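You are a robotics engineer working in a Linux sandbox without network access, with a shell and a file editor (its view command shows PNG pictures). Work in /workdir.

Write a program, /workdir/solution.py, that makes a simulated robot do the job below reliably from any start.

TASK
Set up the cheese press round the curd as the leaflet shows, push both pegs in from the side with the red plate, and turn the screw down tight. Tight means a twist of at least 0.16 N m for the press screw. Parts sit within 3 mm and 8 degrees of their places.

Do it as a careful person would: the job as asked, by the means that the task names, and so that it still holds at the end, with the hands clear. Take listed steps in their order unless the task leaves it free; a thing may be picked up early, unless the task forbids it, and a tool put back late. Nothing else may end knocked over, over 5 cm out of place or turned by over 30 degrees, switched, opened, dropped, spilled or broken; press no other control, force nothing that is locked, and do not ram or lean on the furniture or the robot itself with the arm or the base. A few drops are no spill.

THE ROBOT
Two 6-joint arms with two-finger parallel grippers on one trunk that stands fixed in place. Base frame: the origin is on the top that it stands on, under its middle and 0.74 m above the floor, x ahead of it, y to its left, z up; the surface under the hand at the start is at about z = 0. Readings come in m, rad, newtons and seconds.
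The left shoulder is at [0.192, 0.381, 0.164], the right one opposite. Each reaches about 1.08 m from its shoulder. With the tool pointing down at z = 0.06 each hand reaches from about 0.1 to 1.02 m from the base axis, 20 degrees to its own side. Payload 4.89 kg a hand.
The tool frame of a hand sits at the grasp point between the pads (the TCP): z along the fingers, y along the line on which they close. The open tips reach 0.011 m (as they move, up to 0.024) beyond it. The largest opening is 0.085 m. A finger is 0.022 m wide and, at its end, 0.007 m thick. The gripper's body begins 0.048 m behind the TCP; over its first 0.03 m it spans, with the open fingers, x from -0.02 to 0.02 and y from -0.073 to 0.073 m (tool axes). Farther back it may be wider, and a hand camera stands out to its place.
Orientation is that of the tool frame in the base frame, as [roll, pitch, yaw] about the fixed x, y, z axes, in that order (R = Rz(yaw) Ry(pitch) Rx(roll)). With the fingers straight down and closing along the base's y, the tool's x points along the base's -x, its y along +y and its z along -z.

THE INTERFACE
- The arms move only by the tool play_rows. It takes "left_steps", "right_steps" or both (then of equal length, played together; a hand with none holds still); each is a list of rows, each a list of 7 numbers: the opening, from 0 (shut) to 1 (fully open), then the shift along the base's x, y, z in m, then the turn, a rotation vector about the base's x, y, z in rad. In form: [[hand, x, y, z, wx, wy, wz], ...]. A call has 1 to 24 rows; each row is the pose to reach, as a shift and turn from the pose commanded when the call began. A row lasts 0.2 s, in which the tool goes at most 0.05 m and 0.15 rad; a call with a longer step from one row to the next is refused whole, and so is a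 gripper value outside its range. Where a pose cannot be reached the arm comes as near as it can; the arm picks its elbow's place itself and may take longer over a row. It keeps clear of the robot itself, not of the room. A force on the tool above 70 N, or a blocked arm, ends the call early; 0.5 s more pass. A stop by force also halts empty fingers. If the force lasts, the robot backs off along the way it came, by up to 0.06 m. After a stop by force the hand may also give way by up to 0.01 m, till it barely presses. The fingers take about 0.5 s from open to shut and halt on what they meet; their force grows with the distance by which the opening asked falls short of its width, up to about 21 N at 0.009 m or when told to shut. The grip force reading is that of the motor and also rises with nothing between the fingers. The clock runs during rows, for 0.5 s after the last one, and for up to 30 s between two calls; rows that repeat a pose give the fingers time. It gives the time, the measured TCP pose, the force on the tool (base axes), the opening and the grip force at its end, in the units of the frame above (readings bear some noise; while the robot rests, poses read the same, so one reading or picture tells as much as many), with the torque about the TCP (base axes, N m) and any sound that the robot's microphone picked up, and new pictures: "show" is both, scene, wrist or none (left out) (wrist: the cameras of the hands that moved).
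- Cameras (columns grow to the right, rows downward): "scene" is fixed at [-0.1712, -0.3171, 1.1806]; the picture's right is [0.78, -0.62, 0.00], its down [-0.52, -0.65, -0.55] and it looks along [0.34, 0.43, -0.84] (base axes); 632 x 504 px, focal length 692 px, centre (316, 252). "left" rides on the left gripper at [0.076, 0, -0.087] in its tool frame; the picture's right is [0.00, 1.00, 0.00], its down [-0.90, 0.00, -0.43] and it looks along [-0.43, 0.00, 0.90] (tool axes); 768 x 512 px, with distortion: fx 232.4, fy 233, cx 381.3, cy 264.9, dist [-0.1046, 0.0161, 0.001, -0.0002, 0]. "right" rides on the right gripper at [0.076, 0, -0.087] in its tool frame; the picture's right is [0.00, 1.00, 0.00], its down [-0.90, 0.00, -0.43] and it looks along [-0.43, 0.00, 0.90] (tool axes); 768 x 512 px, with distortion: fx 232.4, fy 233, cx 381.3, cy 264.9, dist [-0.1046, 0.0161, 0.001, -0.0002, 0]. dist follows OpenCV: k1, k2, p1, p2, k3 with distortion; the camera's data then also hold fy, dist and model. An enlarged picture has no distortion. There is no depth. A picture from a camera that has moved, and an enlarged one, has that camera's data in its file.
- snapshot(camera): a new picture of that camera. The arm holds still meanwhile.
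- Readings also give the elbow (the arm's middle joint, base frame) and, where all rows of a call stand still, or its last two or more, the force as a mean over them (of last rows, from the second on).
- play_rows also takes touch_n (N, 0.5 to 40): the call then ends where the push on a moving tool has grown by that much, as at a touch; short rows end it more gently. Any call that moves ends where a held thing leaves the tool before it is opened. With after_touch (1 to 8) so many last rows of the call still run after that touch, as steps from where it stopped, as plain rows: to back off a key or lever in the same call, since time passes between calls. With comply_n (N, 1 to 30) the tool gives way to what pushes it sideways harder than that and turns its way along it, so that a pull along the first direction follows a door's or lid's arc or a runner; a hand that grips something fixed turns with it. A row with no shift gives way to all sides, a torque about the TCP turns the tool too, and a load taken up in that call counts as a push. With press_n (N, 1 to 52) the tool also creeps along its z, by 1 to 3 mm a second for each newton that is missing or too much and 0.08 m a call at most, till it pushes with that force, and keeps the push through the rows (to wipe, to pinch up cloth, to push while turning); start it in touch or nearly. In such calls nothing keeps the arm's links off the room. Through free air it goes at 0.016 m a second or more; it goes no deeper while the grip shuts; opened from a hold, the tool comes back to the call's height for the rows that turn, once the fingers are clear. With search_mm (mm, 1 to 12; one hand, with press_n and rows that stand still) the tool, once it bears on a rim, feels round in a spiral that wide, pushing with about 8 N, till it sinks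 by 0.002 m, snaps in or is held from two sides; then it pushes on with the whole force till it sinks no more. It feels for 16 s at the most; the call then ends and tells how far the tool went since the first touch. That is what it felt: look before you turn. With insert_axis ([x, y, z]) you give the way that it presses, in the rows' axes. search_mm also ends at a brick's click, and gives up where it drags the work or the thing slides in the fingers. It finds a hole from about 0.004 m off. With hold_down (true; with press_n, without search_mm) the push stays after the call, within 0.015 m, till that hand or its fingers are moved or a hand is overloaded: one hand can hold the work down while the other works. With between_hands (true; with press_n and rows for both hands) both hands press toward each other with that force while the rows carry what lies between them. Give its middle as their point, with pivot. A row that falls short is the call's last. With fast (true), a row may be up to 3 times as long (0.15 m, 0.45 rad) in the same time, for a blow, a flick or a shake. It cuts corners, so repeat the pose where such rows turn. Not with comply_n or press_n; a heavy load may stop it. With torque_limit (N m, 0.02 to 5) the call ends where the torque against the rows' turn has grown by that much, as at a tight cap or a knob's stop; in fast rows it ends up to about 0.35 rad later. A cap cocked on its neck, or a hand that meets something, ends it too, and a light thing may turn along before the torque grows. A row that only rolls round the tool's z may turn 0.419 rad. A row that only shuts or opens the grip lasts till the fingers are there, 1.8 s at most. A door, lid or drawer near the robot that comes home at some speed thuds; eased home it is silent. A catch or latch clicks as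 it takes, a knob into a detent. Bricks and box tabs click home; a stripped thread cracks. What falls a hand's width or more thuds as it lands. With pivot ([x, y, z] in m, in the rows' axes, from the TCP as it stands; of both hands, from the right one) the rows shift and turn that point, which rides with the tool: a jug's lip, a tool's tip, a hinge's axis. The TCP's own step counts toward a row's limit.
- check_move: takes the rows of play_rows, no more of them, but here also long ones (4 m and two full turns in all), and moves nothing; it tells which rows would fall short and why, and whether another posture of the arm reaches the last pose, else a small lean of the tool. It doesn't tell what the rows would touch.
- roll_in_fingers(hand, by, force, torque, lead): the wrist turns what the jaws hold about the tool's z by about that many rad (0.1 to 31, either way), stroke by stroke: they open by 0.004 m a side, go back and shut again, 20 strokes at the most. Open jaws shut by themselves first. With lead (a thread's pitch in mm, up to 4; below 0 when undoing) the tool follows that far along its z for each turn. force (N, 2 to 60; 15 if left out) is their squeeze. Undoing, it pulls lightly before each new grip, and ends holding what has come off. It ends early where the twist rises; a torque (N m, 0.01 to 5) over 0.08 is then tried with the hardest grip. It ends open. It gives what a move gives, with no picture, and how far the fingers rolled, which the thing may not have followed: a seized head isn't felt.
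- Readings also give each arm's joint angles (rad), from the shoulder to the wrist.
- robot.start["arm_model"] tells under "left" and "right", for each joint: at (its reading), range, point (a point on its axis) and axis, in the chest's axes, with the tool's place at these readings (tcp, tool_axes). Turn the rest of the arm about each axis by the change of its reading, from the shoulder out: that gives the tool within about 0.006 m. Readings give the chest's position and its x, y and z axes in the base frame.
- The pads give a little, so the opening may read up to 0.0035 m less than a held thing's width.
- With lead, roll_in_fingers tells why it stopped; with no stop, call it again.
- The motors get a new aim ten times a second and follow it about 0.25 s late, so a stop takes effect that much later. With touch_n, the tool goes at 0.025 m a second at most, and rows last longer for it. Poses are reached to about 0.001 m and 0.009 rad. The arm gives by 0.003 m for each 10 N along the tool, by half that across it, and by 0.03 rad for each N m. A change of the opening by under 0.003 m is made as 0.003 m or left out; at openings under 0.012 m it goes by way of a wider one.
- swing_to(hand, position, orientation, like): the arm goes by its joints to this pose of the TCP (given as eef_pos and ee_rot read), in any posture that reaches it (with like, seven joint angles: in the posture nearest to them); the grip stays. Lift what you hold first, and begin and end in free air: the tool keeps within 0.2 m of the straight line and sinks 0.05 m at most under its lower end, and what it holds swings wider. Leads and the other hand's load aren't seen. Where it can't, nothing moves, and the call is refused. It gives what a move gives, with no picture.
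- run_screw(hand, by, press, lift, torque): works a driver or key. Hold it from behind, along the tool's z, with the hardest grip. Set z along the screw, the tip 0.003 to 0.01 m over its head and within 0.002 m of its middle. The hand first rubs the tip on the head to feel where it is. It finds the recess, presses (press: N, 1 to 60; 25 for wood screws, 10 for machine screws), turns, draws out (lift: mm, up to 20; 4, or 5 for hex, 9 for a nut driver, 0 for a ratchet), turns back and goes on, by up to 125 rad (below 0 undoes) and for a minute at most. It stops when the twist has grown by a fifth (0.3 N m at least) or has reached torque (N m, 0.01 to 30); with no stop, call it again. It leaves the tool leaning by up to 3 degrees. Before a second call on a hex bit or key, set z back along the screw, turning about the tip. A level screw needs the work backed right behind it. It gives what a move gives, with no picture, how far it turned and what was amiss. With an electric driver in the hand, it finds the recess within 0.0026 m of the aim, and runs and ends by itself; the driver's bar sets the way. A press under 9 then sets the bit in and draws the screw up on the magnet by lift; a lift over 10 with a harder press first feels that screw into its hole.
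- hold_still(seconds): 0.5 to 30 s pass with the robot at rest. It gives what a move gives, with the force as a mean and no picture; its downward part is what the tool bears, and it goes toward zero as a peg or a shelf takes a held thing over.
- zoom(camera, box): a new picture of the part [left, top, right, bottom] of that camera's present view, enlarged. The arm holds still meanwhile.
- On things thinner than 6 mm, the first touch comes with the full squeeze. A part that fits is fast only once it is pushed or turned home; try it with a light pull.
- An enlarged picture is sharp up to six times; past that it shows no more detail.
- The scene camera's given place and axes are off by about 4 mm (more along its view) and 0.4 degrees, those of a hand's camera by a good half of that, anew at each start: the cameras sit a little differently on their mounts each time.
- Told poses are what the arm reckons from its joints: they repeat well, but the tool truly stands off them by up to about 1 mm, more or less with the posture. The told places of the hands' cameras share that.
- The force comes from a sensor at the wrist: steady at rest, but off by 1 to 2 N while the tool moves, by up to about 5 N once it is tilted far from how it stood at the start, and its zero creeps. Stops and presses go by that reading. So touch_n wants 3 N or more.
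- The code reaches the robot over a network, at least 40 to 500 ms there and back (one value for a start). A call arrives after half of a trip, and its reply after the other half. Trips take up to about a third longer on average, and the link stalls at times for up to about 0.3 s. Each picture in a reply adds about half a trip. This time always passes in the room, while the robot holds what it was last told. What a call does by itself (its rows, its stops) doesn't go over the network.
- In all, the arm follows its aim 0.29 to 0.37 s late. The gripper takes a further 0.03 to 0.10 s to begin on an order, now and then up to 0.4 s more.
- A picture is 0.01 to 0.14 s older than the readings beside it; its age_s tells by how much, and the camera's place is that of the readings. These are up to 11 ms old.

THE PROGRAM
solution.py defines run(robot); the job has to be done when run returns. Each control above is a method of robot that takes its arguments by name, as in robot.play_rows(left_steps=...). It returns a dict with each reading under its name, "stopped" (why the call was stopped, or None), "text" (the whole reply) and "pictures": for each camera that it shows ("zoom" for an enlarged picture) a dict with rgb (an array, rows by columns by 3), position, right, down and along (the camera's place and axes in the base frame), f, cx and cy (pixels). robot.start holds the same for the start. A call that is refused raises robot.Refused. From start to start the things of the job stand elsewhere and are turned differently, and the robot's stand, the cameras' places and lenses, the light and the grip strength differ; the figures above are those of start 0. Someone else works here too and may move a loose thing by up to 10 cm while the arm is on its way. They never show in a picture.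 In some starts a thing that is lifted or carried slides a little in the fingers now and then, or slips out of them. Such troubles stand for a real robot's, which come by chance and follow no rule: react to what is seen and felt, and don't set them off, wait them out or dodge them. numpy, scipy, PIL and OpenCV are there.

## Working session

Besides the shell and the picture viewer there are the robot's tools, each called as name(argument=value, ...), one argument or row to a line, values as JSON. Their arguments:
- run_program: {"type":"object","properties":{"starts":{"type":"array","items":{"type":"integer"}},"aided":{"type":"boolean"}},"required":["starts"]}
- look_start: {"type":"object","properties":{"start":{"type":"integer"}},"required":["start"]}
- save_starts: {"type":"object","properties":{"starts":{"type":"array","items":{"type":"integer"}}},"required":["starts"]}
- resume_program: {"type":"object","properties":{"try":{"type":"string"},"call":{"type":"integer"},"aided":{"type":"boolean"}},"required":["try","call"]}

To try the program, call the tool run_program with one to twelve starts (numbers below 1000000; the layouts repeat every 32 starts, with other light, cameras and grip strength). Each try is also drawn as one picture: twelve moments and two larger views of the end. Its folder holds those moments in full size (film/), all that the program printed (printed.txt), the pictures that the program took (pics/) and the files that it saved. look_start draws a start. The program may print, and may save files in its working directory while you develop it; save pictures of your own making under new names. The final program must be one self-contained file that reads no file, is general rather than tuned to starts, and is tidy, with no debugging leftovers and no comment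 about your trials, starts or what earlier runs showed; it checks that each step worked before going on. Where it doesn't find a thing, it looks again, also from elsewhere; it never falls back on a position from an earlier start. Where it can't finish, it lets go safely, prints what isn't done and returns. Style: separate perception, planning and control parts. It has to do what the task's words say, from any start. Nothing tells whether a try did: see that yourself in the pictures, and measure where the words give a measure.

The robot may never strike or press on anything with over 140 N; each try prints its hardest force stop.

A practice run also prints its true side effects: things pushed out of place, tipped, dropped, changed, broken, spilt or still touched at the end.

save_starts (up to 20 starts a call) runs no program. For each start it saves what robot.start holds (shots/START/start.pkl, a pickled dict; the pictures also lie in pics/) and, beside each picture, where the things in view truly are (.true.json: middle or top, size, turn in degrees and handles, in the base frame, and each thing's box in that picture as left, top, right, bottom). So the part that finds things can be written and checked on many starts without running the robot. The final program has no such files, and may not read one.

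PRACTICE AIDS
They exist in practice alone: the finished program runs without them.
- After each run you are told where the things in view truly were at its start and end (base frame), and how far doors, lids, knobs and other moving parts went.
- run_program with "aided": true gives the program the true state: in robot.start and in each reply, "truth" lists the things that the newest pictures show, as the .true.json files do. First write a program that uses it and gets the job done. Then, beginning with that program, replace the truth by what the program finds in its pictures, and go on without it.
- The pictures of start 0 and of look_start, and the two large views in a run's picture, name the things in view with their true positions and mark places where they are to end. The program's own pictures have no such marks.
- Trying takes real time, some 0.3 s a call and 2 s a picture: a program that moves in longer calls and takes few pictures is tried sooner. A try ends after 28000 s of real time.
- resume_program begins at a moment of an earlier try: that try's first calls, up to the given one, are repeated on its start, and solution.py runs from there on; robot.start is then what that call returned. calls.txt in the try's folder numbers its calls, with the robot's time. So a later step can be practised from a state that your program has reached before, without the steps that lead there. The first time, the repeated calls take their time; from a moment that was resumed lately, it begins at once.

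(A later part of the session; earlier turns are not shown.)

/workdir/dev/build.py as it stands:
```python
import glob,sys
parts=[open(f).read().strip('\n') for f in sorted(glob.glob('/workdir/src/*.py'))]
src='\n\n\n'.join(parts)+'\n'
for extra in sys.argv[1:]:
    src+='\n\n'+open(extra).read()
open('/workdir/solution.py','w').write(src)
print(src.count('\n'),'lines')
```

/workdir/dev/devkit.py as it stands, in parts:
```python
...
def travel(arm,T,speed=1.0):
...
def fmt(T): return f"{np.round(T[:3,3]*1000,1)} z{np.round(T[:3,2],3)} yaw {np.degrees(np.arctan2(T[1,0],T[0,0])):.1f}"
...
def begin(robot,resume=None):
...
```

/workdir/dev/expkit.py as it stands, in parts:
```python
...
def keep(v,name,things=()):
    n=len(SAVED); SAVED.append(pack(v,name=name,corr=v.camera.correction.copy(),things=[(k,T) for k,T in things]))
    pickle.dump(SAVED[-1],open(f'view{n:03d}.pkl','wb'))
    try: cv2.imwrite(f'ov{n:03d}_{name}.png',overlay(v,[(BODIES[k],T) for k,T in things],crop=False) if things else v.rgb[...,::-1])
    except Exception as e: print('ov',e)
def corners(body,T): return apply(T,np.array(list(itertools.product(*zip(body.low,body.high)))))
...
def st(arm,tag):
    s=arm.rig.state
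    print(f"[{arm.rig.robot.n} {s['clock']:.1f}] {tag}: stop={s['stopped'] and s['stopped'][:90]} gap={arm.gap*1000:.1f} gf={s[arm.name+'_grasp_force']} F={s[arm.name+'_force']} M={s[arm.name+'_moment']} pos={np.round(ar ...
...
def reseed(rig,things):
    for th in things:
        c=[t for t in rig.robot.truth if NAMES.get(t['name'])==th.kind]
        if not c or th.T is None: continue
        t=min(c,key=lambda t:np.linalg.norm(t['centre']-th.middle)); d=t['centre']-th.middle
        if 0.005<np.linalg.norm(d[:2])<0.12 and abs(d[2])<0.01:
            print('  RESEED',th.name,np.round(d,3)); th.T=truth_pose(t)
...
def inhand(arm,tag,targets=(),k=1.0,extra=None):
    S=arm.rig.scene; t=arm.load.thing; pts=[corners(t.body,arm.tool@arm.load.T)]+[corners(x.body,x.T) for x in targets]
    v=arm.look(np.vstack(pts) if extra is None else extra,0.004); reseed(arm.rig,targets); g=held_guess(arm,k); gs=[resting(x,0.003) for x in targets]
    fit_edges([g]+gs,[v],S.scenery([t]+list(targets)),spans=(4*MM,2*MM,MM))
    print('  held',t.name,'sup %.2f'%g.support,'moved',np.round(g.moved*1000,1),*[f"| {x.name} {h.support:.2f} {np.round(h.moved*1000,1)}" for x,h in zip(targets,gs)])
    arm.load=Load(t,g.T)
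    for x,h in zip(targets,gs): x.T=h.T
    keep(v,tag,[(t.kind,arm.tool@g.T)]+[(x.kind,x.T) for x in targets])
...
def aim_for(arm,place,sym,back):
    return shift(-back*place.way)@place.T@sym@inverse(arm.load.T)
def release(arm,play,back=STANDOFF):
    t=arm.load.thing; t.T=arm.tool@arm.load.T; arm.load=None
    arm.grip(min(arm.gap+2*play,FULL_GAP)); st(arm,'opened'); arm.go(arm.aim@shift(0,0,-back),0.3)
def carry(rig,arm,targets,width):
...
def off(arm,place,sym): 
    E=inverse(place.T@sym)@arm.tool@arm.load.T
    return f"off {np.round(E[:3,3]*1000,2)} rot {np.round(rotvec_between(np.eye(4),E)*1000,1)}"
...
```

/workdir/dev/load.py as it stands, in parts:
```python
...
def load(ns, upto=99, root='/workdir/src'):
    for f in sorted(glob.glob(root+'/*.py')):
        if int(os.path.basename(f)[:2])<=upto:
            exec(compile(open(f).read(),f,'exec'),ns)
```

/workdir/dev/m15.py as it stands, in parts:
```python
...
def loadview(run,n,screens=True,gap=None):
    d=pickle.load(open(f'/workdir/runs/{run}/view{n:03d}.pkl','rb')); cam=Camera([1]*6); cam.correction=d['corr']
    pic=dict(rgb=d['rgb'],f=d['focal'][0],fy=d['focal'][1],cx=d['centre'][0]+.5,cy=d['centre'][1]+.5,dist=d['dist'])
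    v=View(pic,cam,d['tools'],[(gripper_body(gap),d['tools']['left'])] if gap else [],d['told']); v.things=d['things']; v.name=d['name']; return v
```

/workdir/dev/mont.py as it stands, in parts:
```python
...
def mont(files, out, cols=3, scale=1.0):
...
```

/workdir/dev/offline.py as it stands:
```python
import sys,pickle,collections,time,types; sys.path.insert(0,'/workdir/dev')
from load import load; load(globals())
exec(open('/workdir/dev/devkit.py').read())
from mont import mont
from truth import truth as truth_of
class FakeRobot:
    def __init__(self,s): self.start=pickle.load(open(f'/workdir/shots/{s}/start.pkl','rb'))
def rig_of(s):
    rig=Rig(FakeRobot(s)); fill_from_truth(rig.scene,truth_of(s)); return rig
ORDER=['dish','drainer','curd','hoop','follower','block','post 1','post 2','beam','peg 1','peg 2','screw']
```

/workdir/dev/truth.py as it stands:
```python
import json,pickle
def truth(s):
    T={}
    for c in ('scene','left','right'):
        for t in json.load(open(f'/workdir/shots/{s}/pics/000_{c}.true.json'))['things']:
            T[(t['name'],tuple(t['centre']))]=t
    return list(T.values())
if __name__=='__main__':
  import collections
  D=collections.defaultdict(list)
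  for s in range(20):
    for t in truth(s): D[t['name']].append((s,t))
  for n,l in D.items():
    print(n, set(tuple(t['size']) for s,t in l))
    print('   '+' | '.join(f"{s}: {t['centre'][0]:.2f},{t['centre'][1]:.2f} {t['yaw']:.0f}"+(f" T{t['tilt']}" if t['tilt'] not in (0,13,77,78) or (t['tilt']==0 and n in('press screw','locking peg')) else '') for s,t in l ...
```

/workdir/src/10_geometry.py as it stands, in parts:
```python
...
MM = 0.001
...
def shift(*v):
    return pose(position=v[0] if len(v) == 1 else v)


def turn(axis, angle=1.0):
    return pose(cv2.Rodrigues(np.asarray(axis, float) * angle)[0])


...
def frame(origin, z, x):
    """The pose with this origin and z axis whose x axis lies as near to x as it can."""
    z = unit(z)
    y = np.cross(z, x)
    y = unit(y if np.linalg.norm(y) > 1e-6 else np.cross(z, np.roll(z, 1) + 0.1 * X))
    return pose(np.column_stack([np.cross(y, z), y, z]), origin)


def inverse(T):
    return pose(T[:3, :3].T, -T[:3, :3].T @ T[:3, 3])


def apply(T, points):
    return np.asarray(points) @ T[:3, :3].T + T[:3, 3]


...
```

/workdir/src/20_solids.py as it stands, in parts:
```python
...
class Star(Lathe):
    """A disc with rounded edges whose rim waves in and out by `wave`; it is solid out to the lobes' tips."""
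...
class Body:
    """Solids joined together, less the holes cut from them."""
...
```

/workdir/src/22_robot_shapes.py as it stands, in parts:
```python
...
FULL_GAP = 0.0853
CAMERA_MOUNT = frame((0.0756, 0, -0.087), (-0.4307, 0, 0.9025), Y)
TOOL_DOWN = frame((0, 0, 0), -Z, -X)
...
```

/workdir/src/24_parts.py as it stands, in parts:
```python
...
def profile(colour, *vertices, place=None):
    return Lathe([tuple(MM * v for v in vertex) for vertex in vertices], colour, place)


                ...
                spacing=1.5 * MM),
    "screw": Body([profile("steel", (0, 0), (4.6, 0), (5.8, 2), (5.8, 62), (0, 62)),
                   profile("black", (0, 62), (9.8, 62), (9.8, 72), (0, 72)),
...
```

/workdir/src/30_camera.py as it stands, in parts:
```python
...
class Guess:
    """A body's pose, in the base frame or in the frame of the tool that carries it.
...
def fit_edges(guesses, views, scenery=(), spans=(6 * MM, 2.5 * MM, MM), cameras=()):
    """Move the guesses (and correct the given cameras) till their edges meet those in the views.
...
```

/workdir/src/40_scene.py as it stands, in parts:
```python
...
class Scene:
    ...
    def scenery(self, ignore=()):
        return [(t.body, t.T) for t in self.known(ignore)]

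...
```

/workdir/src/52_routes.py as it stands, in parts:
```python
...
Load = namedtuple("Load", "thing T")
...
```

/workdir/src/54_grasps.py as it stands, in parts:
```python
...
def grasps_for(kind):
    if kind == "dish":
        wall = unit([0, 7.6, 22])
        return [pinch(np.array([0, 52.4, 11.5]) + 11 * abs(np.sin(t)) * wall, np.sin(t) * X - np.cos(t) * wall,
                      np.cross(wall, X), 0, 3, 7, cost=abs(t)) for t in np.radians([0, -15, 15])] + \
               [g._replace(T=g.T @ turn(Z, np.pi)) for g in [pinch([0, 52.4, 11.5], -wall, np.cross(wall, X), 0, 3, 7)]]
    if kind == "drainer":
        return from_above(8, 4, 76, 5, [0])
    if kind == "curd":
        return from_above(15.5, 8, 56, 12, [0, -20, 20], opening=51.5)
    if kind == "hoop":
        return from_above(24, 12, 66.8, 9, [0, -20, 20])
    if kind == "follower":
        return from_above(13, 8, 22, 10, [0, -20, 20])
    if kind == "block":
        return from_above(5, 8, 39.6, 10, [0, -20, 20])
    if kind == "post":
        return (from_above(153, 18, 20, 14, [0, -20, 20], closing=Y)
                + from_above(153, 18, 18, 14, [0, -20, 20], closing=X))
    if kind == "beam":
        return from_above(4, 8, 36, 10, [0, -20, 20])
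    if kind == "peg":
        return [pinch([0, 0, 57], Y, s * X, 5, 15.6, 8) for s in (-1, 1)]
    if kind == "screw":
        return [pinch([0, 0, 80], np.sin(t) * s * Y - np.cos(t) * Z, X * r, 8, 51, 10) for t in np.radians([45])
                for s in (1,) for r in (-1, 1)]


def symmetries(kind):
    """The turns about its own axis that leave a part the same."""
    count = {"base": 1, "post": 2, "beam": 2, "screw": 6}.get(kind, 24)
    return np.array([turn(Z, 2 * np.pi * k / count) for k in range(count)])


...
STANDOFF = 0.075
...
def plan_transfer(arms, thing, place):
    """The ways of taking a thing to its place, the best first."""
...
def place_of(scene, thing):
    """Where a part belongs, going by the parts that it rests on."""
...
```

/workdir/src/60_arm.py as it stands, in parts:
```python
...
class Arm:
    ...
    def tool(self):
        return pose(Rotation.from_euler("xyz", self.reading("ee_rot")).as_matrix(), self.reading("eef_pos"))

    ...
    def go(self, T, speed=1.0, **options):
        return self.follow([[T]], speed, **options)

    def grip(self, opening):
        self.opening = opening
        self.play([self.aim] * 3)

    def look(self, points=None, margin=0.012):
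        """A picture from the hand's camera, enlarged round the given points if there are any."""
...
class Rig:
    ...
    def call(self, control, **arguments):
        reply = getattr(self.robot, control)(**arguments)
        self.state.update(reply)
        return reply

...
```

```bash
cd /workdir && cat dev/draw.py dev/mont.py dev/m15.py dev/measure.py && ls runs/015_start14 | grep -v ck | tr '\n' ' '; tail -32 runs/015_start14/printed.txt | cut -c1-260
```

```text
def overlay(view,things,screens=(),crop=True,size=None,col=(0,255,0),pad=15):
    im=view.rgb[...,::-1].copy(); allp=[]
    for body,T in things:
        o=body.outline(apply(inverse(T),view.eye)); p=apply(T,o.point); n=o.normal@T[:3,:3].T
        k=~hidden(p+0.3*MM*n,view.eye,list(things)+list(screens)+view.screens)
        allp.append((view.project(p[k]),o.weight[k]))
    uv=np.vstack([a for a,w in allp]); w=np.concatenate([w for a,w in allp]); ok=view.shows(uv,0); uv=uv[ok]; w=w[ok]
    lo=np.zeros(2,int); s=1
    if crop and len(uv):
        lo=np.maximum(uv.min(0)-pad,0).astype(int); hi=np.minimum(uv.max(0)+pad,view.size).astype(int)
        im=im[lo[1]:hi[1],lo[0]:hi[0]]
    if size:
        s=min(size[0]/im.shape[1],size[1]/im.shape[0]); im=cv2.resize(im,None,fx=s,fy=s,interpolation=cv2.INTER_CUBIC if s>1 else cv2.INTER_AREA)
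    for (u,v),ww in zip((uv-lo+0.5)*s-0.5,w):
        if ww>0.1: cv2.circle(im,(int(round(u*16)),int(round(v*16))),14,col if ww>0.8 else (255,0,255),-1,cv2.LINE_AA,4)
    return im
import sys, cv2, numpy as np
def mont(files, out, cols=3, scale=1.0):
    ims=[cv2.imread(f) if isinstance(f,str) else f for f in files]
    h=max(i.shape[0] for i in ims); w=max(i.shape[1] for i in ims)
    rows=(len(ims)+cols-1)//cols
    M=np.zeros((rows*h,cols*w,3),np.uint8)
    for k,i in enumerate(ims):
        M[(k//cols)*h:(k//cols)*h+i.shape[0],(k%cols)*w:(k%cols)*w+i.shape[1]]=i
    if scale!=1: M=cv2.resize(M,None,fx=scale,fy=scale,interpolation=cv2.INTER_AREA)
    cv2.imwrite(out,M)
if __name__=='__main__':
    mont(sys.argv[4:],sys.argv[1],int(sys.argv[2]),float(sys.argv[3]))
exec(open('/workdir/dev/offline.py').read())
exec(open('/workdir/dev/dims.py').read()); NS=types.SimpleNamespace
src=open('/workdir/dev/measure.py').read(); exec(src[src.index('def fitdims'):src.index("if __name__")])
def loadview(run,n,screens=True,gap=None):
    d=pickle.load(open(f'/workdir/runs/{run}/view{n:03d}.pkl','rb')); cam=Camera([1]*6); cam.correction=d['corr']
    pic=dict(rgb=d['rgb'],f=d['focal'][0],fy=d['focal'][1],cx=d['centre'][0]+.5,cy=d['centre'][1]+.5,dist=d['dist'])
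    v=View(pic,cam,d['tools'],[(gripper_body(gap),d['tools']['left'])] if gap else [],d['told']); v.things=d['things']; v.name=d['name']; return v
import sys,pickle,types,time; sys.path.insert(0,'/workdir/dev')
from load import load; load(globals())
from mont import mont
exec(open('/workdir/dev/dims.py').read()); exec(open('/workdir/dev/draw.py').read())
NS=types.SimpleNamespace
data,truth=pickle.load(open('/workdir/runs/005_start2/views.pkl','rb'))
cams={h:Camera([2*MM]*3+[0.004]*3) for h in ('left','right')}
FING=Body([box(12,5,-28,12,cy=s*47) for s in(-1,1)]+[box(16,16,-70,-24,cy=s*57) for s in(-1,1)]+[box(20,40,-100,-50)])
def views(n,i=0): return [View(d['pic'],cams[d['hand']],screens=[(FING,d['tool'])]) for d in data if d['name']==n and d['i']==i]
def T0(t,body):
    yaw=np.radians(t['yaw']); R=turn(Z,yaw)
    if t['name']=='locking peg': return None
    return shift(t['centre'][0],t['centre'][1],0)@R
def fitdims(n,g,vs,d,fixed=(),spans=(3*MM,1.5*MM,MM,MM),scen=()):
    mk=M[n][1]; keys=[k for k in d if k not in fixed]
    for span in spans:
        g.body=mk(NS(**d)); fit_edges([g],vs,scen,spans=(span,))
        bs=[mk(NS(**{**d,k:d[k]+1e-4})) for k in keys]
        rows=[];ps=[]
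        for v in vs:
            pr=probe_edges(v,g.body,g.T,v.screens+list(scen),span)
            if pr is None: continue
            eye=apply(inverse(g.T),v.eye); P=apply(g.T,g.body.outline(eye).point)
            idx=cKDTree(P).query(pr.point)[1]; cols=[]
            for b in bs:
                Q=apply(g.T,b.outline(eye).point); Q=Q[cKDTree(Q).query(pr.point)[1]]
                dp=(Q-pr.point)/1e-4; dp[np.linalg.norm(dp,axis=1)>0.004]=0
                cols.append(np.sum(dp*pr.slope,1))
            rows.append(np.hstack([twist_slopes(pr,g.pivot),np.array(cols).T])); ps.append(pr)
        J=np.vstack(rows); pr=join(ps); doubt=np.concatenate([g.doubt,[1.5]*len(keys)]); step=np.zeros(len(doubt))
        for width in np.geomspace(0.6*span,0.2*span,14):
            sg=np.maximum(width*pr.scale,0.9); sh=pr.strength*np.exp(-0.5*((pr.offsets-(J@step)[:,None])/sg[:,None])**2); tot=sh.sum(1)
            tg=(sh*pr.offsets).sum(1)/(tot+1e-12); w=pr.weight*tot/(tot+0.15)/(sg**2+2)
            H=(J.T*w)@J+np.diag(doubt**-2); step=np.linalg.solve(H,J.T@(w*tg))
        g.move(step[:6])
        for k,s in zip(keys,step[6:]): d[k]+=s
    sd=np.sqrt(np.diag(np.linalg.inv(H)))[6:]
    g.body=mk(NS(**d))
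    print(n,' '.join(f'{k}={d[k]:.2f}({s:.2f})' for k,s in zip(keys,sd)),'sup %.2f'%g.support,np.round(apply(g.T,g.body.middle),4))
TAB=[0.01,0.01,0.0003,0.002,0.002,0.3]
if __name__=='__main__':
    n='cheese press base'; t=[t for t in truth if t['name']==n][0]; d=dict(M[n][0]); vs=views(n)
    g=Guess(M[n][1](NS(**d)),T0(t,None),TAB); t0=time.time()
    fit_edges([g],vs,cameras=list(cams.values())); print(time.time()-t0,len(vs),g.support)
    for it in range(3):
        fitdims(n,g,vs,d,fixed=('hx','hy','rh'))
        fit_edges([g],vs,cameras=list(cams.values()),spans=(1.5*MM,MM))
    for c in cams.values(): print(np.round(c.correction[:3,3]*1000,2),np.round(rotvec_between(np.eye(4),c.correction)*1000,2))
    for v in vs:
        h=Guess(g.body,g.T,[0.01,0.01,1e-5,1e-5,1e-5,0.3]); fit_edges([h],[v],spans=(2*MM,MM)); print(np.round(h.moved[[0,1,5]]*1000,2),round(h.support,2),end=' ')
    pickle.dump({h:c.correction for h,c in cams.items()},open('/workdir/dev/cams2.pkl','wb'))
    mont([overlay(v,[(g.body,g.T)],size=(760,520)) for v in vs[1:9:2]],'/workdir/viz/a.png',2)
calls.txt film film.png first.pkl ov000_peg_pre.png ov001_peg_near.png ov002_peg_held.png ov003_peg_over.png ov004_peg_low.png ov005_peg_at.png ov006_peg_in.png ov007_peg_set.png ov008_screw_pre.png ov009_screw_pre.png ov010_screw_near.png ov011_screw_held.png ov012_screw_over.png ov013_screw_low.png ov014_screw_at.png ov015_screw_in.png pics printed.txt solution.py view000.pkl view001.pkl view002.pkl view003.pkl view004.pkl view005.pkl view006.pkl view007.pkl view008.pkl view009.pkl view010.pkl view011.pkl view012.pkl view013.pkl view014.pkl view015.pkl    off [-0.17 -0.14 41.3 ] rot [-3.   2.5  0.8]
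  held peg 2 sup 0.89 moved [-0.   0.   0.2 -0.  -6.4 -0.2] | beam 0.87 [ 0.2  0.1 -0.2 -0.5  0.5 -0.9] | post 2 0.82 [ 0.3  0.1 -0.1  1.1 -0.1  2.4]
[246 377.6] in: stop=None gap=15.5 gf=35.2 F=[-1.3, 1.0, 0.5] M=[-0.12, -0.11, 0.04] pos=[277.4 140.4 203.7]
   off [-0.53 -0.16 30.49] rot [3.4 2.8 0.8]
[247 379.2] in: stop=None gap=15.5 gf=34.8 F=[-1.1, 1.2, -0.9] M=[-0.21, -0.02, 0.01] pos=[287.4 140.9 203.3]
   off [-0.74 -0.53 20.48] rot [3.4 2.8 0.8]
[248 380.7] in: stop=None gap=15.5 gf=35.3 F=[-0.8, 0.4, 0.6] M=[0.0, -0.03, 0.02] pos=[297.7 141.  203.4]
   off [-0.42 -0.52 10.19] rot [3.4 2.8 0.8]
[249 382.1] in: stop=None gap=15.5 gf=35.1 F=[-3.3, 1.0, -2.1] M=[-0.12, -0.09, 0.06] pos=[304.2 141.4 203.6]
   off [-0.57 -0.52  3.76] rot [-0.5  3.8  0.8]
[250 383.5] in: stop=None gap=15.5 gf=34.7 F=[-2.2, 1.4, -2.5] M=[-0.15, 0.05, 0.02] pos=[311.  141.7 203.4]
   off [-0.65 -0.71 -3.05] rot [-0.5  3.8  0.8]
  held peg 2 sup 0.85 moved [-0.   0.   0.  -0.1  1.7 -0.4] | beam 0.81 [ 2.6  0.9  0.  -1.2  3.3 28.1] | post 2 0.73 [ 2.3  0.4 -0.  -2.3  1.   2.5]
[252 385.4] opened: stop=None gap=23.8 gf=0.1 F=[-0.4, 1.1, 0.8] M=[-0.11, -0.03, 0.01] pos=[311.1 141.5 204.5]
  RESEED peg 2 [-0.005 -0.    -0.001]
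  see peg 2 sup 0.87 moved [ -0.5  -0.5  -0.5   0.   -0.6 -28.3]
   truth [([0.328, 0.313, 0.182], -87.0, 11), ([0.334, 0.137, 0.182], -87.0, 11)] goal [0.3363 0.1367 0.1836]
  see screw sup 0.40 moved [  -3.9   -2.3   -0.5   -0.2    1.2 -127.6]
  see screw sup 0.44 moved [ -0.6  -0.4  -0.3   0.2  -0.3 -32.1]
  RESEED screw [0.004 0.003 0.001]
  see screw sup 0.37 moved [-3.900e+00 -4.400e+00  1.700e+00  1.000e-01  1.700e+00 -1.218e+02]
[263 399.8] at grasp: stop=None gap=70.9 gf=0.0 F=[0.2, 1.0, 0.5] M=[-0.13, 0.08, -0.09] pos=[246.5 -43.1  36.7]
[264 401.4] shut: stop=None gap=52.9 gf=34.5 F=[0.1, 1.4, 0.6] M=[-0.16, 0.07, -0.12] pos=[246.4 -43.2  37. ]
[265 403.2] lifted: stop=None gap=52.9 gf=34.3 F=[0.6, 0.3, -1.4] M=[-0.05, 0.08, -0.05] pos=[246.4 -42.9  97. ]
  held screw sup 0.37 moved [ 0.5  0.3  0.4 -0.3  2.6  7.1]
  held screw sup 0.43 moved [-0.2  0.3 -0.2 -1.2 -9.2  4.7] | beam 0.78 [-2.3 -0.9  0.  -0.   0.  -9.5]
  held screw sup 0.46 moved [-0.7  0.   0.   0.2  0.4 -0.2] | beam 0.82 [ -0.7  -0.1   0.1  -0.   -0.3 -17. ]
   off [-0.21  0.28  9.91] rot [-3.6  0.9 -2.7]
  held screw sup 0.42 moved [-1.4  0.2 -0.  -0.2 -4.   0.4] | beam 0.82 [-0.2  0.1 -0.1  0.  -0.3  1. ]
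[274 416.1] down: stop=stopped in row 2 (left hand): the force on the tool changed by as much as was asked; the c gap=51.8 gf=32.9 F=[0.3, 0.7, 1.1] M=[-0.03, -0.01, 0.1] pos=[346.7 224.3 278.5]
   off [-0.42  1.56  8.93] rot [ 3.4 -1.2 -2. ]
  held screw sup 0.46 moved [-1.9  0.1 -0.8  0.  -1.4 -0.1] | beam 0.78 [-0.1 -0.  -0.  -0.  -0.2  1.2]
```

```bash
cd /workdir && python - <<'E'
exec(open('dev/m15.py').read())
ims=[]
for n in (9,10,11,14):
    v=loadview('015_start14',n); ims.append(v.rgb[...,::-1])
mont(ims,'viz/a.png',2)
E
```

```text
(no output)
```

View /workdir/viz/a.png

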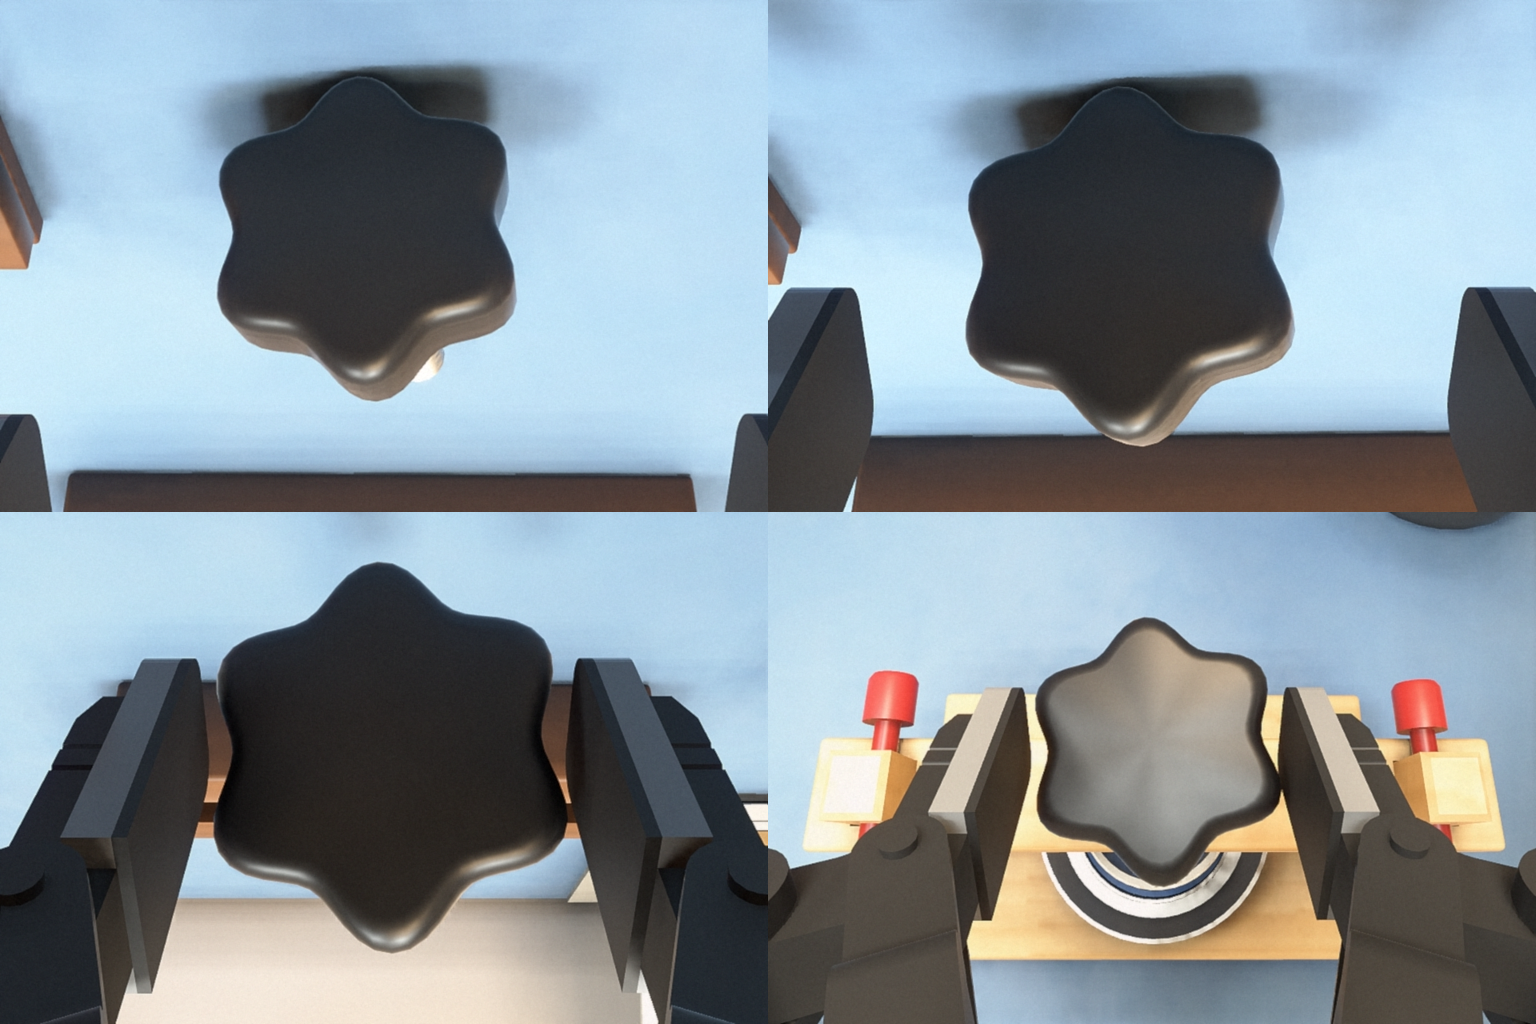

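```bash
cd /workdir && python - <<'E'
import re
p='src/24_parts.py'; s=open(p).read()
i=s.index('    "screw": Body(')
s=s[:i]+'''    "screw": Body([profile("steel", (0, 0), (5, 0), (5, 3), (5.9, 4), (5.9, 62), (0, 62)),
                   profile("black", (0, 62), (9.8, 62), (9.8, 72.5), (0, 72.5)),
                   Star(25.9 * MM, 72.5 * MM, 88 * MM, 2 * MM, 6, 2.4 * MM, "black")], spacing=2 * MM),
}
'''
open(p,'w').write(s)
p='src/54_grasps.py'; s=open(p).read()
s=s.replace('''X * r, 8, 51, 10) for t in np.radians([45])
                for s in (1,) for r in (-1, 1)]''','''X * r, 8, 52, 10) for t in np.radians([45])
                for s in (1,) for r in (-1,)]''').replace('"beam": 2, "screw": 6}','"beam": 2}')
open(p,'w').write(s)
E
python - <<'E'
exec(open('/workdir/dev/m15.py').read())
for g in grasps_for('screw'):
    print(np.round(g.T,3)); print('cam',np.round((g.T@CAMERA_MOUNT)[:3,3],3))
E
cat > dev/exp5.py <<'E'
def observe(arm,thing,tag):
    S=arm.rig.scene; v=arm.look(corners(thing.body,thing.T),0.008); gs=[]
    for k in range(4):
        T=thing.T@turn(Z,k*np.pi/12); piv=frame(apply(T,0.08*Z),T[:3,2],Z)
        g=Guess(thing.body,T,[1*MM,5*MM,5*MM,0.1,0.02,0.2],pivot=piv); fit_edges([g],[v],S.scenery([thing])); gs.append(g)
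    g=max(gs,key=lambda g:g.support); print('  see',[round(g.support,2) for g in gs],np.round(g.moved*1000,1),fmt(g.T)); thing.T=g.T
    keep(v,tag,[(thing.kind,g.T)]); return v
def run(robot):
    rig=begin(robot,('015_start14',255)); S=rig.scene; L,R=rig.arms; rig.only=L; arm=L; rig.active=L
    thing=S['screw']; print(fmt(thing.T)); reseed(rig,[thing])
    P=plan_transfer([L],thing,place_of(S,thing))[0]; G=P.grasp
    def tool_now():
        T=frame(thing.T[:3,3],thing.T[:3,2],Z)
        c=T@symmetries('screw')@G.T
        return c[np.argmin(c[:,2,2])]
    arm.grip(G.gap); assert travel(arm,tool_now()@shift(0,0,-STANDOFF))
    observe(arm,thing,'pre'); arm.go(tool_now()@shift(0,0,-0.05),0.4); observe(arm,thing,'pre')
    arm.go(tool_now()@shift(0,0,-0.02),0.4); observe(arm,thing,'near')
    arm.go(tool_now(),0.3,touch_n=6); st(arm,'at grasp'); T=inverse(arm.tool)@thing.T
    arm.grip(0); st(arm,'shut'); arm.load=Load(thing,T); thing.T=None
    arm.go(shift(0,0,0.06)@arm.aim,0.4); st(arm,'lifted'); inhand(arm,'held')
    place,sym=carry(rig,arm,[S['beam']],P.grasp.width)
    arm.go(aim_for(arm,place,sym,0.007),0.3); print('  ',off(arm,place,sym)); inhand(arm,'screw_at',[S['beam']],0.5)
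    arm.go(aim_for(arm,place,sym,-0.02),0.1,touch_n=4); st(arm,'down'); print('  ',off(arm,place,sym)); inhand(arm,'screw_in',[S['beam']],0.5)
    rig.call('hold_still',seconds=.5)
E
python dev/build.py dev/devkit.py dev/expkit.py dev/exp5.py
```

```text
[[ 0.    -1.     0.     0.   ]
 [-0.707  0.     0.707 -0.009]
 [-0.707 -0.    -0.707  0.089]
 [ 0.     0.     0.     1.   ]]
cam [ 0.    -0.124  0.097]
1469 lines
```

resume_program(
  try="015_start14",
  call=255,
  aided=true,
)

```text
start 14: the program ran to its end; ended at 424 s after 22 calls; force stops 0; side effects: cp screw is still touched; picture: runs/016_start14/film.png
truly, at the start (base frame, m): cheese press base middle [0.337, 0.225, 0.021], turned -87.0 degrees; press post middle [0.466, 0.157, 0.096], turned 36.0 degrees; locking peg middle [0.34, -0.135, 0.006], turned 83.0 degrees; press post middle [0.365, 0.045, 0.096], turned -63.0 degrees; locking peg middle [0.553, -0.17, 0.006], turned -63.0 degrees; whey dish middle [0.248, 0.421, 0.012], turned -89.0 degrees; drainer middle [0.276, 0.573, 0.009], turned 68.0 degrees; round curd middle [0.55, 0.586, 0.018], turned -52.0 degrees; mould hoop middle [0.448, 0.413, 0.026], turned 99.0 degrees; follower middle [0.268, 0.041, 0.017], turned 97.0 degrees; pressure block middle [0.126, 0.028, 0.013], turned 142.0 degrees; cross beam middle [0.123, 0.174, 0.015], turned 44.0 degrees; press screw middle [0.293, -0.038, 0.016], turned -82.0 degrees; post holder middle [0.445, -0.04, 0.017], turned -90.0 degrees; leaflet middle [0.615, 0.283, 0.133], turned -89.0 degrees; curd saucer middle [0.41, 0.535, 0.004], turned -90.0 degrees
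truly, at the end (base frame, m): cheese press base middle [0.337, 0.225, 0.021], turned -88.0 degrees; press post middle [0.334, 0.313, 0.107], turned 93.0 degrees; locking peg middle [0.328, 0.313, 0.182], turned -87.0 degrees; press post middle [0.341, 0.137, 0.107], turned -88.0 degrees; locking peg middle [0.334, 0.137, 0.182], turned -87.0 degrees; whey dish middle [0.337, 0.226, 0.048], turned 167.0 degrees; drainer middle [0.337, 0.226, 0.049], turned 1.0 degrees; mould hoop middle [0.337, 0.226, 0.071], turned 152.0 degrees; follower middle [0.336, 0.226, 0.097], turned 17.0 degrees; pressure block middle [0.336, 0.226, 0.115], turned 167.0 degrees; cross beam middle [0.337, 0.225, 0.169], turned -87.0 degrees; press screw middle [0.337, 0.226, 0.203], turned 83.0 degrees; leaflet middle [0.615, 0.283, 0.133], turned -89.0 degrees; garden board middle [0.38, -0.615, 0.011], turned -90.0 degrees; leaflet middle [0.618, -0.615, 0.133], turned -90.0 degrees; post holder middle [0.445, -0.04, 0.017], turned -90.0 degrees
[335.5 -32.    6.1] z[-0.965 -0.136  0.225] yaw -82.0
  see [0.74, 0.79, 0.79, 0.79] [-0.2 -2.1 -1.2  1.6 12.1  0.3] [336.6 -33.8   4.7] z[-0.962 -0.137  0.237] yaw -74.1
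  see [0.79, 0.79, 0.71, 0.78] [ 0.4 -0.6 -0.1  2.7  3.7 -9.6] [336.8 -34.1   4.8] z[-0.961 -0.139  0.24 ] yaw -74.0
  see [0.8, 0.79, 0.59, 0.8] [-1.000e-01 -7.000e-01  3.000e-01  1.240e+01  5.000e+00  1.704e+02] [336.4 -34.    4.4] z[-0.958 -0.151  0.244] yaw -14.3
[264 404.1] at grasp: stop=None gap=72.0 gf=0.0 F=[-0.2, 0.0, 0.4] M=[-0.01, 0.03, -0.01] pos=[252.5 -46.6  34.9]
[265 405.6] shut: stop=None gap=51.8 gf=34.5 F=[-0.5, 0.2, 0.0] M=[-0.04, -0.02, -0.02] pos=[252.5 -46.8  35. ]
[266 407.4] lifted: stop=None gap=51.8 gf=34.9 F=[0.4, 1.2, -1.8] M=[-0.15, 0.03, -0.1] pos=[252.7 -47.1  94.9]
  held screw sup 0.90 moved [ 0.5 -0.5  0.1 -3.5  0.5 10.4]
  held screw sup 0.88 moved [ 0.1  0.  -0.2 -1.2 -0.4 -2.2] | beam 0.91 [ -3.    0.2   0.6   2.9   0.9 -27.2]
  held screw sup 0.86 moved [ 0.1  0.  -0.1 -0.4  1.9 -0.3] | beam 0.93 [ 0.  -0.2 -0.2  0.2 -0.7  0.4]
   off [ 1.23 -0.29  6.59] rot [ 0.8 -3.4 -0.2]
  held screw sup 0.85 moved [ 0.2 -0.  -0.1 -0.4 -1.3  0.1] | beam 0.92 [ 0.  -0.1 -0.1 -0.  -0.8 -0.1]
[275 422.3] down: stop=None gap=51.8 gf=34.5 F=[1.3, 1.6, -1.1] M=[-0.15, 0.16, -0.2] pos=[329.1 226.4 248.6]
   off [  0.82  -0.19 -20.05] rot [ 0.3 -2.2  0. ]
  held screw sup 0.87 moved [-0.3  0.   0.2 -0.2 -3.8 -1.5] | beam 0.93 [-0.1 -0.   0.1 -0.1 -1.3 -0.4]
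```

```bash
cd /workdir && ls runs/016_start14 | grep -v ck | tr '\n' ' '; python dev/mont.py viz/a.png 2 1 runs/016_start14/ov002* runs/016_start14/ov003* runs/016_start14/ov006* runs/016_start14/ov007*
```

```text
calls.txt film film.png first.pkl ov000_pre.png ov001_pre.png ov002_near.png ov003_held.png ov004_screw_over.png ov005_screw_low.png ov006_screw_at.png ov007_screw_in.png pics printed.txt solution.py view000.pkl view001.pkl view002.pkl view003.pkl view004.pkl view005.pkl view006.pkl view007.pkl 
```

View /workdir/viz/a.png

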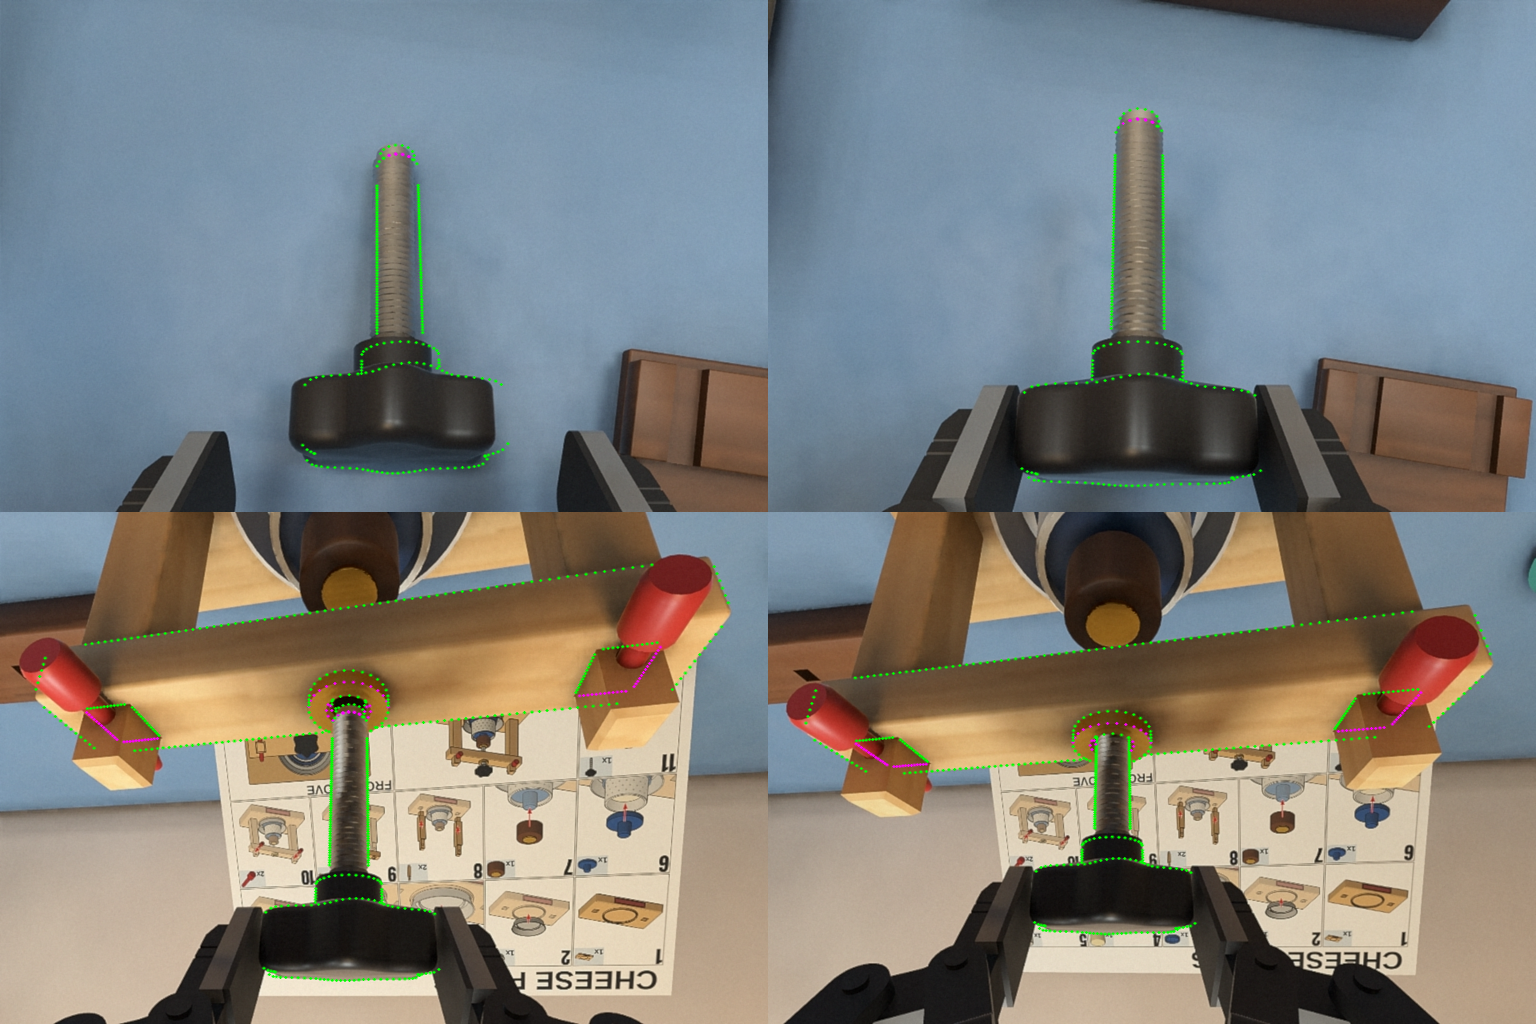

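```bash
cd /workdir && tail -3 runs/016_start14/calls.txt; python - <<'E'
import sys; sys.path.insert(0,'dev')
from truth import truth
print({t['name']:t['size'] for t in truth(14)})
print([t for t in truth(17) if 'screw' in t['name']])
E
cat > dev/exp6.py <<'E'
def shot(rig,arm,thing,tag):
    v=arm.look(corners(thing.body,thing.T),0.03); keep(v,tag,[(thing.kind,thing.T)])
    print('   truth',[(t['name'][-6:],t['centre'],t['yaw'],t['tilt']) for t in rig.robot.truth if t['name'] in('press screw','pressure block','cross beam')])
def run(robot):
    rig=begin(robot,('016_start14',276)); S=rig.scene; L,R=rig.arms; rig.only=L; arm=L; rig.active=L
    thing=S['screw']; place=place_of(S,thing)
    arm.go(shift(0,0,-0.045)@arm.aim,0.1,touch_n=4); st(arm,'down'); print(fmt(arm.tool@arm.load.T))
    rig.call('hold_still',seconds=.5); st(arm,'still')
    release(arm,0.01); shot(rig,arm,thing,'released')
    K=apply(thing.T,0.08*Z); K[:2]=S['beam'].T[:2,3]
    for yaw in (0,):
        T=shift(K+0.001*Z)@turn(Z,yaw)@TOOL_DOWN
    arm.grip(FULL_GAP)
    print(travel(arm,shift(0,0,0.06)@T)); shot(rig,arm,thing,'above')
    arm.go(T,0.3,touch_n=5); st(arm,'at knob'); print(np.round(arm.joints,2))
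    for i in range(2):
        r=rig.call('roll_in_fingers',hand='left',by=6.28,force=15,torque=0.07,lead=2.0); print(r['text'][-900:]); st(arm,'rolled'); shot(rig,arm,thing,'rolled')
    rig.call('hold_still',seconds=.5)
E
python dev/build.py dev/devkit.py dev/expkit.py dev/exp6.py
```

```text
275 422.3 s play_rows
276 422.4 s zoom
277 423.7 s hold_still
{'cheese press base': [0.236, 0.136, 0.041], 'press post': [0.028, 0.03, 0.191], 'locking peg': [0.016, 0.061, 0.016], 'whey dish': [0.114, 0.114, 0.024], 'drainer': [0.076, 0.076, 0.018], 'round curd': [0.056, 0.056, 0.036], 'mould hoop': [0.066, 0.066, 0.052], 'follower': [0.059, 0.059, 0.033], 'pressure block': [0.04, 0.04, 0.026], 'cross beam': [0.224, 0.036, 0.029], 'press screw': [0.052, 0.045, 0.088], 'post holder': [0.176, 0.064, 0.034], 'leaflet': [0.42, 0.193, 0.265], 'curd saucer': [0.091, 0.091, 0.008]}
[{'name': 'press screw', 'centre': [0.407, -0.279, 0.044], 'size': [0.052, 0.045, 0.088], 'yaw': -40.0, 'tilt': 0, 'foot_top_z': [0.0, 0.088], 'box': [458, 110, 514, 165]}]
1462 lines
```

resume_program(
  try="016_start14",
  call=276,
  aided=true,
)

```text
start 14: the program ran to its end; ended at 503 s after 14 calls; force stops 0; side effects: none; picture: runs/017_start14/film.png
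truly, at the start (base frame, m): cheese press base middle [0.337, 0.225, 0.021], turned -87.0 degrees; press post middle [0.466, 0.157, 0.096], turned 36.0 degrees; locking peg middle [0.34, -0.135, 0.006], turned 83.0 degrees; press post middle [0.365, 0.045, 0.096], turned -63.0 degrees; locking peg middle [0.553, -0.17, 0.006], turned -63.0 degrees; whey dish middle [0.248, 0.421, 0.012], turned -89.0 degrees; drainer middle [0.276, 0.573, 0.009], turned 68.0 degrees; round curd middle [0.55, 0.586, 0.018], turned -52.0 degrees; mould hoop middle [0.448, 0.413, 0.026], turned 99.0 degrees; follower middle [0.268, 0.041, 0.017], turned 97.0 degrees; pressure block middle [0.126, 0.028, 0.013], turned 142.0 degrees; cross beam middle [0.123, 0.174, 0.015], turned 44.0 degrees; press screw middle [0.293, -0.038, 0.016], turned -82.0 degrees; post holder middle [0.445, -0.04, 0.017], turned -90.0 degrees; leaflet middle [0.615, 0.283, 0.133], turned -89.0 degrees; curd saucer middle [0.41, 0.535, 0.004], turned -90.0 degrees
truly, at the end (base frame, m): cheese press base middle [0.337, 0.225, 0.021], turned -88.0 degrees; press post middle [0.334, 0.313, 0.107], turned 93.0 degrees; locking peg middle [0.328, 0.313, 0.182], turned -86.0 degrees; press post middle [0.341, 0.138, 0.107], turned -88.0 degrees; locking peg middle [0.333, 0.137, 0.182], turned -86.0 degrees; whey dish middle [0.337, 0.226, 0.048], turned 167.0 degrees; drainer middle [0.337, 0.226, 0.049], turned 1.0 degrees; mould hoop middle [0.337, 0.226, 0.071], turned 152.0 degrees; follower middle [0.336, 0.226, 0.097], turned 17.0 degrees; pressure block middle [0.336, 0.226, 0.115], turned 167.0 degrees; cross beam middle [0.337, 0.226, 0.169], turned -88.0 degrees; press screw middle [0.337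, 0.226, 0.18], turned 84.0 degrees; leaflet middle [0.615, 0.283, 0.133], turned -89.0 degrees; garden board middle [0.38, -0.615, 0.011], turned -90.0 degrees; leaflet middle [0.618, -0.615, 0.133], turned -90.0 degrees; post holder middle [0.445, -0.04, 0.017], turned -90.0 degrees
3], 83.0, 0)]
True
   truth [(' block', [0.336, 0.226, 0.115], 167.0, 0), ('s beam', [0.337, 0.225, 0.169], -87.0, 0), (' screw', [0.337, 0.225, 0.183], 83.0, 0)]
[285 438.1] at knob: stop=None gap=85.0 gf=0.1 F=[-0.4, 0.2, 0.2] M=[-0.05, -0.04, 0.0] pos=[337.8 225.7 219.3]
[ 0.21 -0.41  2.22  1.81  1.57  0.21]
clock: 470.1
left_eef_pos: [0.3374, 0.2256, 0.2186]
left_ee_rot: [3.135, 0.007, -3.138]
left_force: [-0.7, 0.4, 0.7]
left_mean force: [-0.57, 0.36, 0.47]
left_moment: [-0.07, -0.09, -0.01]
left_finger_gap: 0.0749
left_grasp_force: 0.0
left_joint angles: [0.211, -0.412, 0.0, 2.224, 1.817, 1.58, 0.215]
left_elbow: [-0.1079, 0.4489, 0.5539]
right_eef_pos: [0.405, -0.7088, 0.342]
right_ee_rot: [3.14, 0.0, 2.141]
right_force: [0.0, 0.3, -0.6]
right_mean force: [0.03, 0.31, -0.64]
right_moment: [-0.07, 0.01, 0.0]
right_finger_gap: 0.0853
right_grasp_force: 0.1
right_joint angles: [-1.0, -0.148, 0.0, 1.719, 1.573, 1.569, 0.0]
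right_elbow: [0.0318, -0.3642, 0.5841]
chest position: [0.0001, 0.0002, 0.1641]
chest axes: [[1.0, 0.0, 0.0], [0.0, 1.0, 0.0], [0.0, 0.0, 1.0]]
fingers rolled: 6.283
strokes: 4
[286 470.1] rolled: stop=None gap=74.9 gf=0.0 F=[-0.7, 0.4, 0.7] M=[-0.07, -0.09, -0.01] pos=[337.4 225.6 218.6] fingers rolled: 6.283 strokes: 4
   truth [(' block', [0.336, 0.226, 0.115], 167.0, 0), ('s beam', [0.337, 0.226, 0.169], -88.0, 0), (' screw', [0.337, 0.226, 0.181], 83.0, 0)]
clock: 501.8
left_eef_pos: [0.3381, 0.2257, 0.218]
left_ee_rot: [3.131, 0.002, -3.124]
left_force: [-0.6, 0.6, -0.1]
left_mean force: [-0.63, 0.73, -0.17]
left_moment: [-0.09, -0.06, 0.01]
left_finger_gap: 0.0641
left_grasp_force: 0.0
left_joint angles: [0.213, -0.405, 0.0, 2.22, 1.813, 1.581, 0.23]
left_elbow: [-0.105, 0.4481, 0.555]
right_eef_pos: [0.405, -0.7088, 0.342]
right_ee_rot: [3.14, 0.0, 2.141]
right_force: [-0.1, 0.3, -0.8]
right_mean force: [-0.03, 0.34, -0.67]
right_moment: [-0.07, -0.01, 0.0]
right_finger_gap: 0.0853
right_grasp_force: 0.0
right_joint angles: [-1.0, -0.148, 0.0, 1.719, 1.573, 1.569, 0.0]
right_elbow: [0.0318, -0.3642, 0.5841]
chest position: [0.0001, 0.0002, 0.1641]
chest axes: [[1.0, 0.0, 0.0], [0.0, 1.0, 0.0], [0.0, 0.0, 1.0]]
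fingers rolled: 6.283
strokes: 4
[288 501.8] rolled: stop=None gap=64.1 gf=0.0 F=[-0.6, 0.6, -0.1] M=[-0.09, -0.06, 0.01] pos=[338.1 225.7 218. ] fingers rolled: 6.283 strokes: 4
   truth [(' block', [0.336, 0.226, 0.115], 167.0, 0), ('s beam', [0.337, 0.226, 0.169], -88.0, 0), (' screw', [0.337, 0.226, 0.18], 84.0, 0)]
```

```bash
cd /workdir && head -8 runs/017_start14/printed.txt | cut -c1-330; cat runs/017_start14/calls.txt | tail -14;  python dev/mont.py viz/a.png 2 1 runs/017_start14/ov00*
```

```text
[277 425.3] down: stop=stopped in row 7 (left hand): the force on the tool changed by as much as was asked; the c gap=51.8 gf=35.5 F=[0.1, 1.7, 1.5] M=[-0.26, -0.01, -0.16] pos=[329.2 226.1 228.7]
[337.7 225.1 138.7] z[-0.003  0.002  1.   ] yaw 167.3
[278 426.4] still: stop=None gap=51.8 gf=34.9 F=[0.0, 1.6, 0.3] M=[-0.26, -0.02, -0.15] pos=[329.2 226.  228.7]
[279 428.0] opened: stop=None gap=72.0 gf=0.1 F=[0.1, 1.5, -0.4] M=[-0.15, 0.03, -0.16] pos=[329.2 226.  228.6]
   truth [(' block', [0.336, 0.226, 0.115], 167.0, 0), ('s beam', [0.337, 0.225, 0.169], -87.0, 0), (' screw', [0.337, 0.225, 0.183], 83.0, 0)]
True
   truth [(' block', [0.336, 0.226, 0.115], 167.0, 0), ('s beam', [0.337, 0.225, 0.169], -87.0, 0), (' screw', [0.337, 0.225, 0.183], 83.0, 0)]
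[285 438.1] at knob: stop=None gap=85.0 gf=0.1 F=[-0.4, 0.2, 0.2] M=[-0.05, -0.04, 0.0] pos=[337.8 225.7 219.3]
277 425.3 s play_rows
278 426.4 s hold_still
279 428.0 s play_rows
280 430.2 s play_rows
281 430.3 s zoom
282 431.9 s play_rows
283 434.6 s play_rows
284 434.6 s zoom
285 438.1 s play_rows
286 470.1 s roll_in_fingers
287 470.2 s zoom
288 501.8 s roll_in_fingers
289 501.8 s zoom
290 503.0 s hold_still
```

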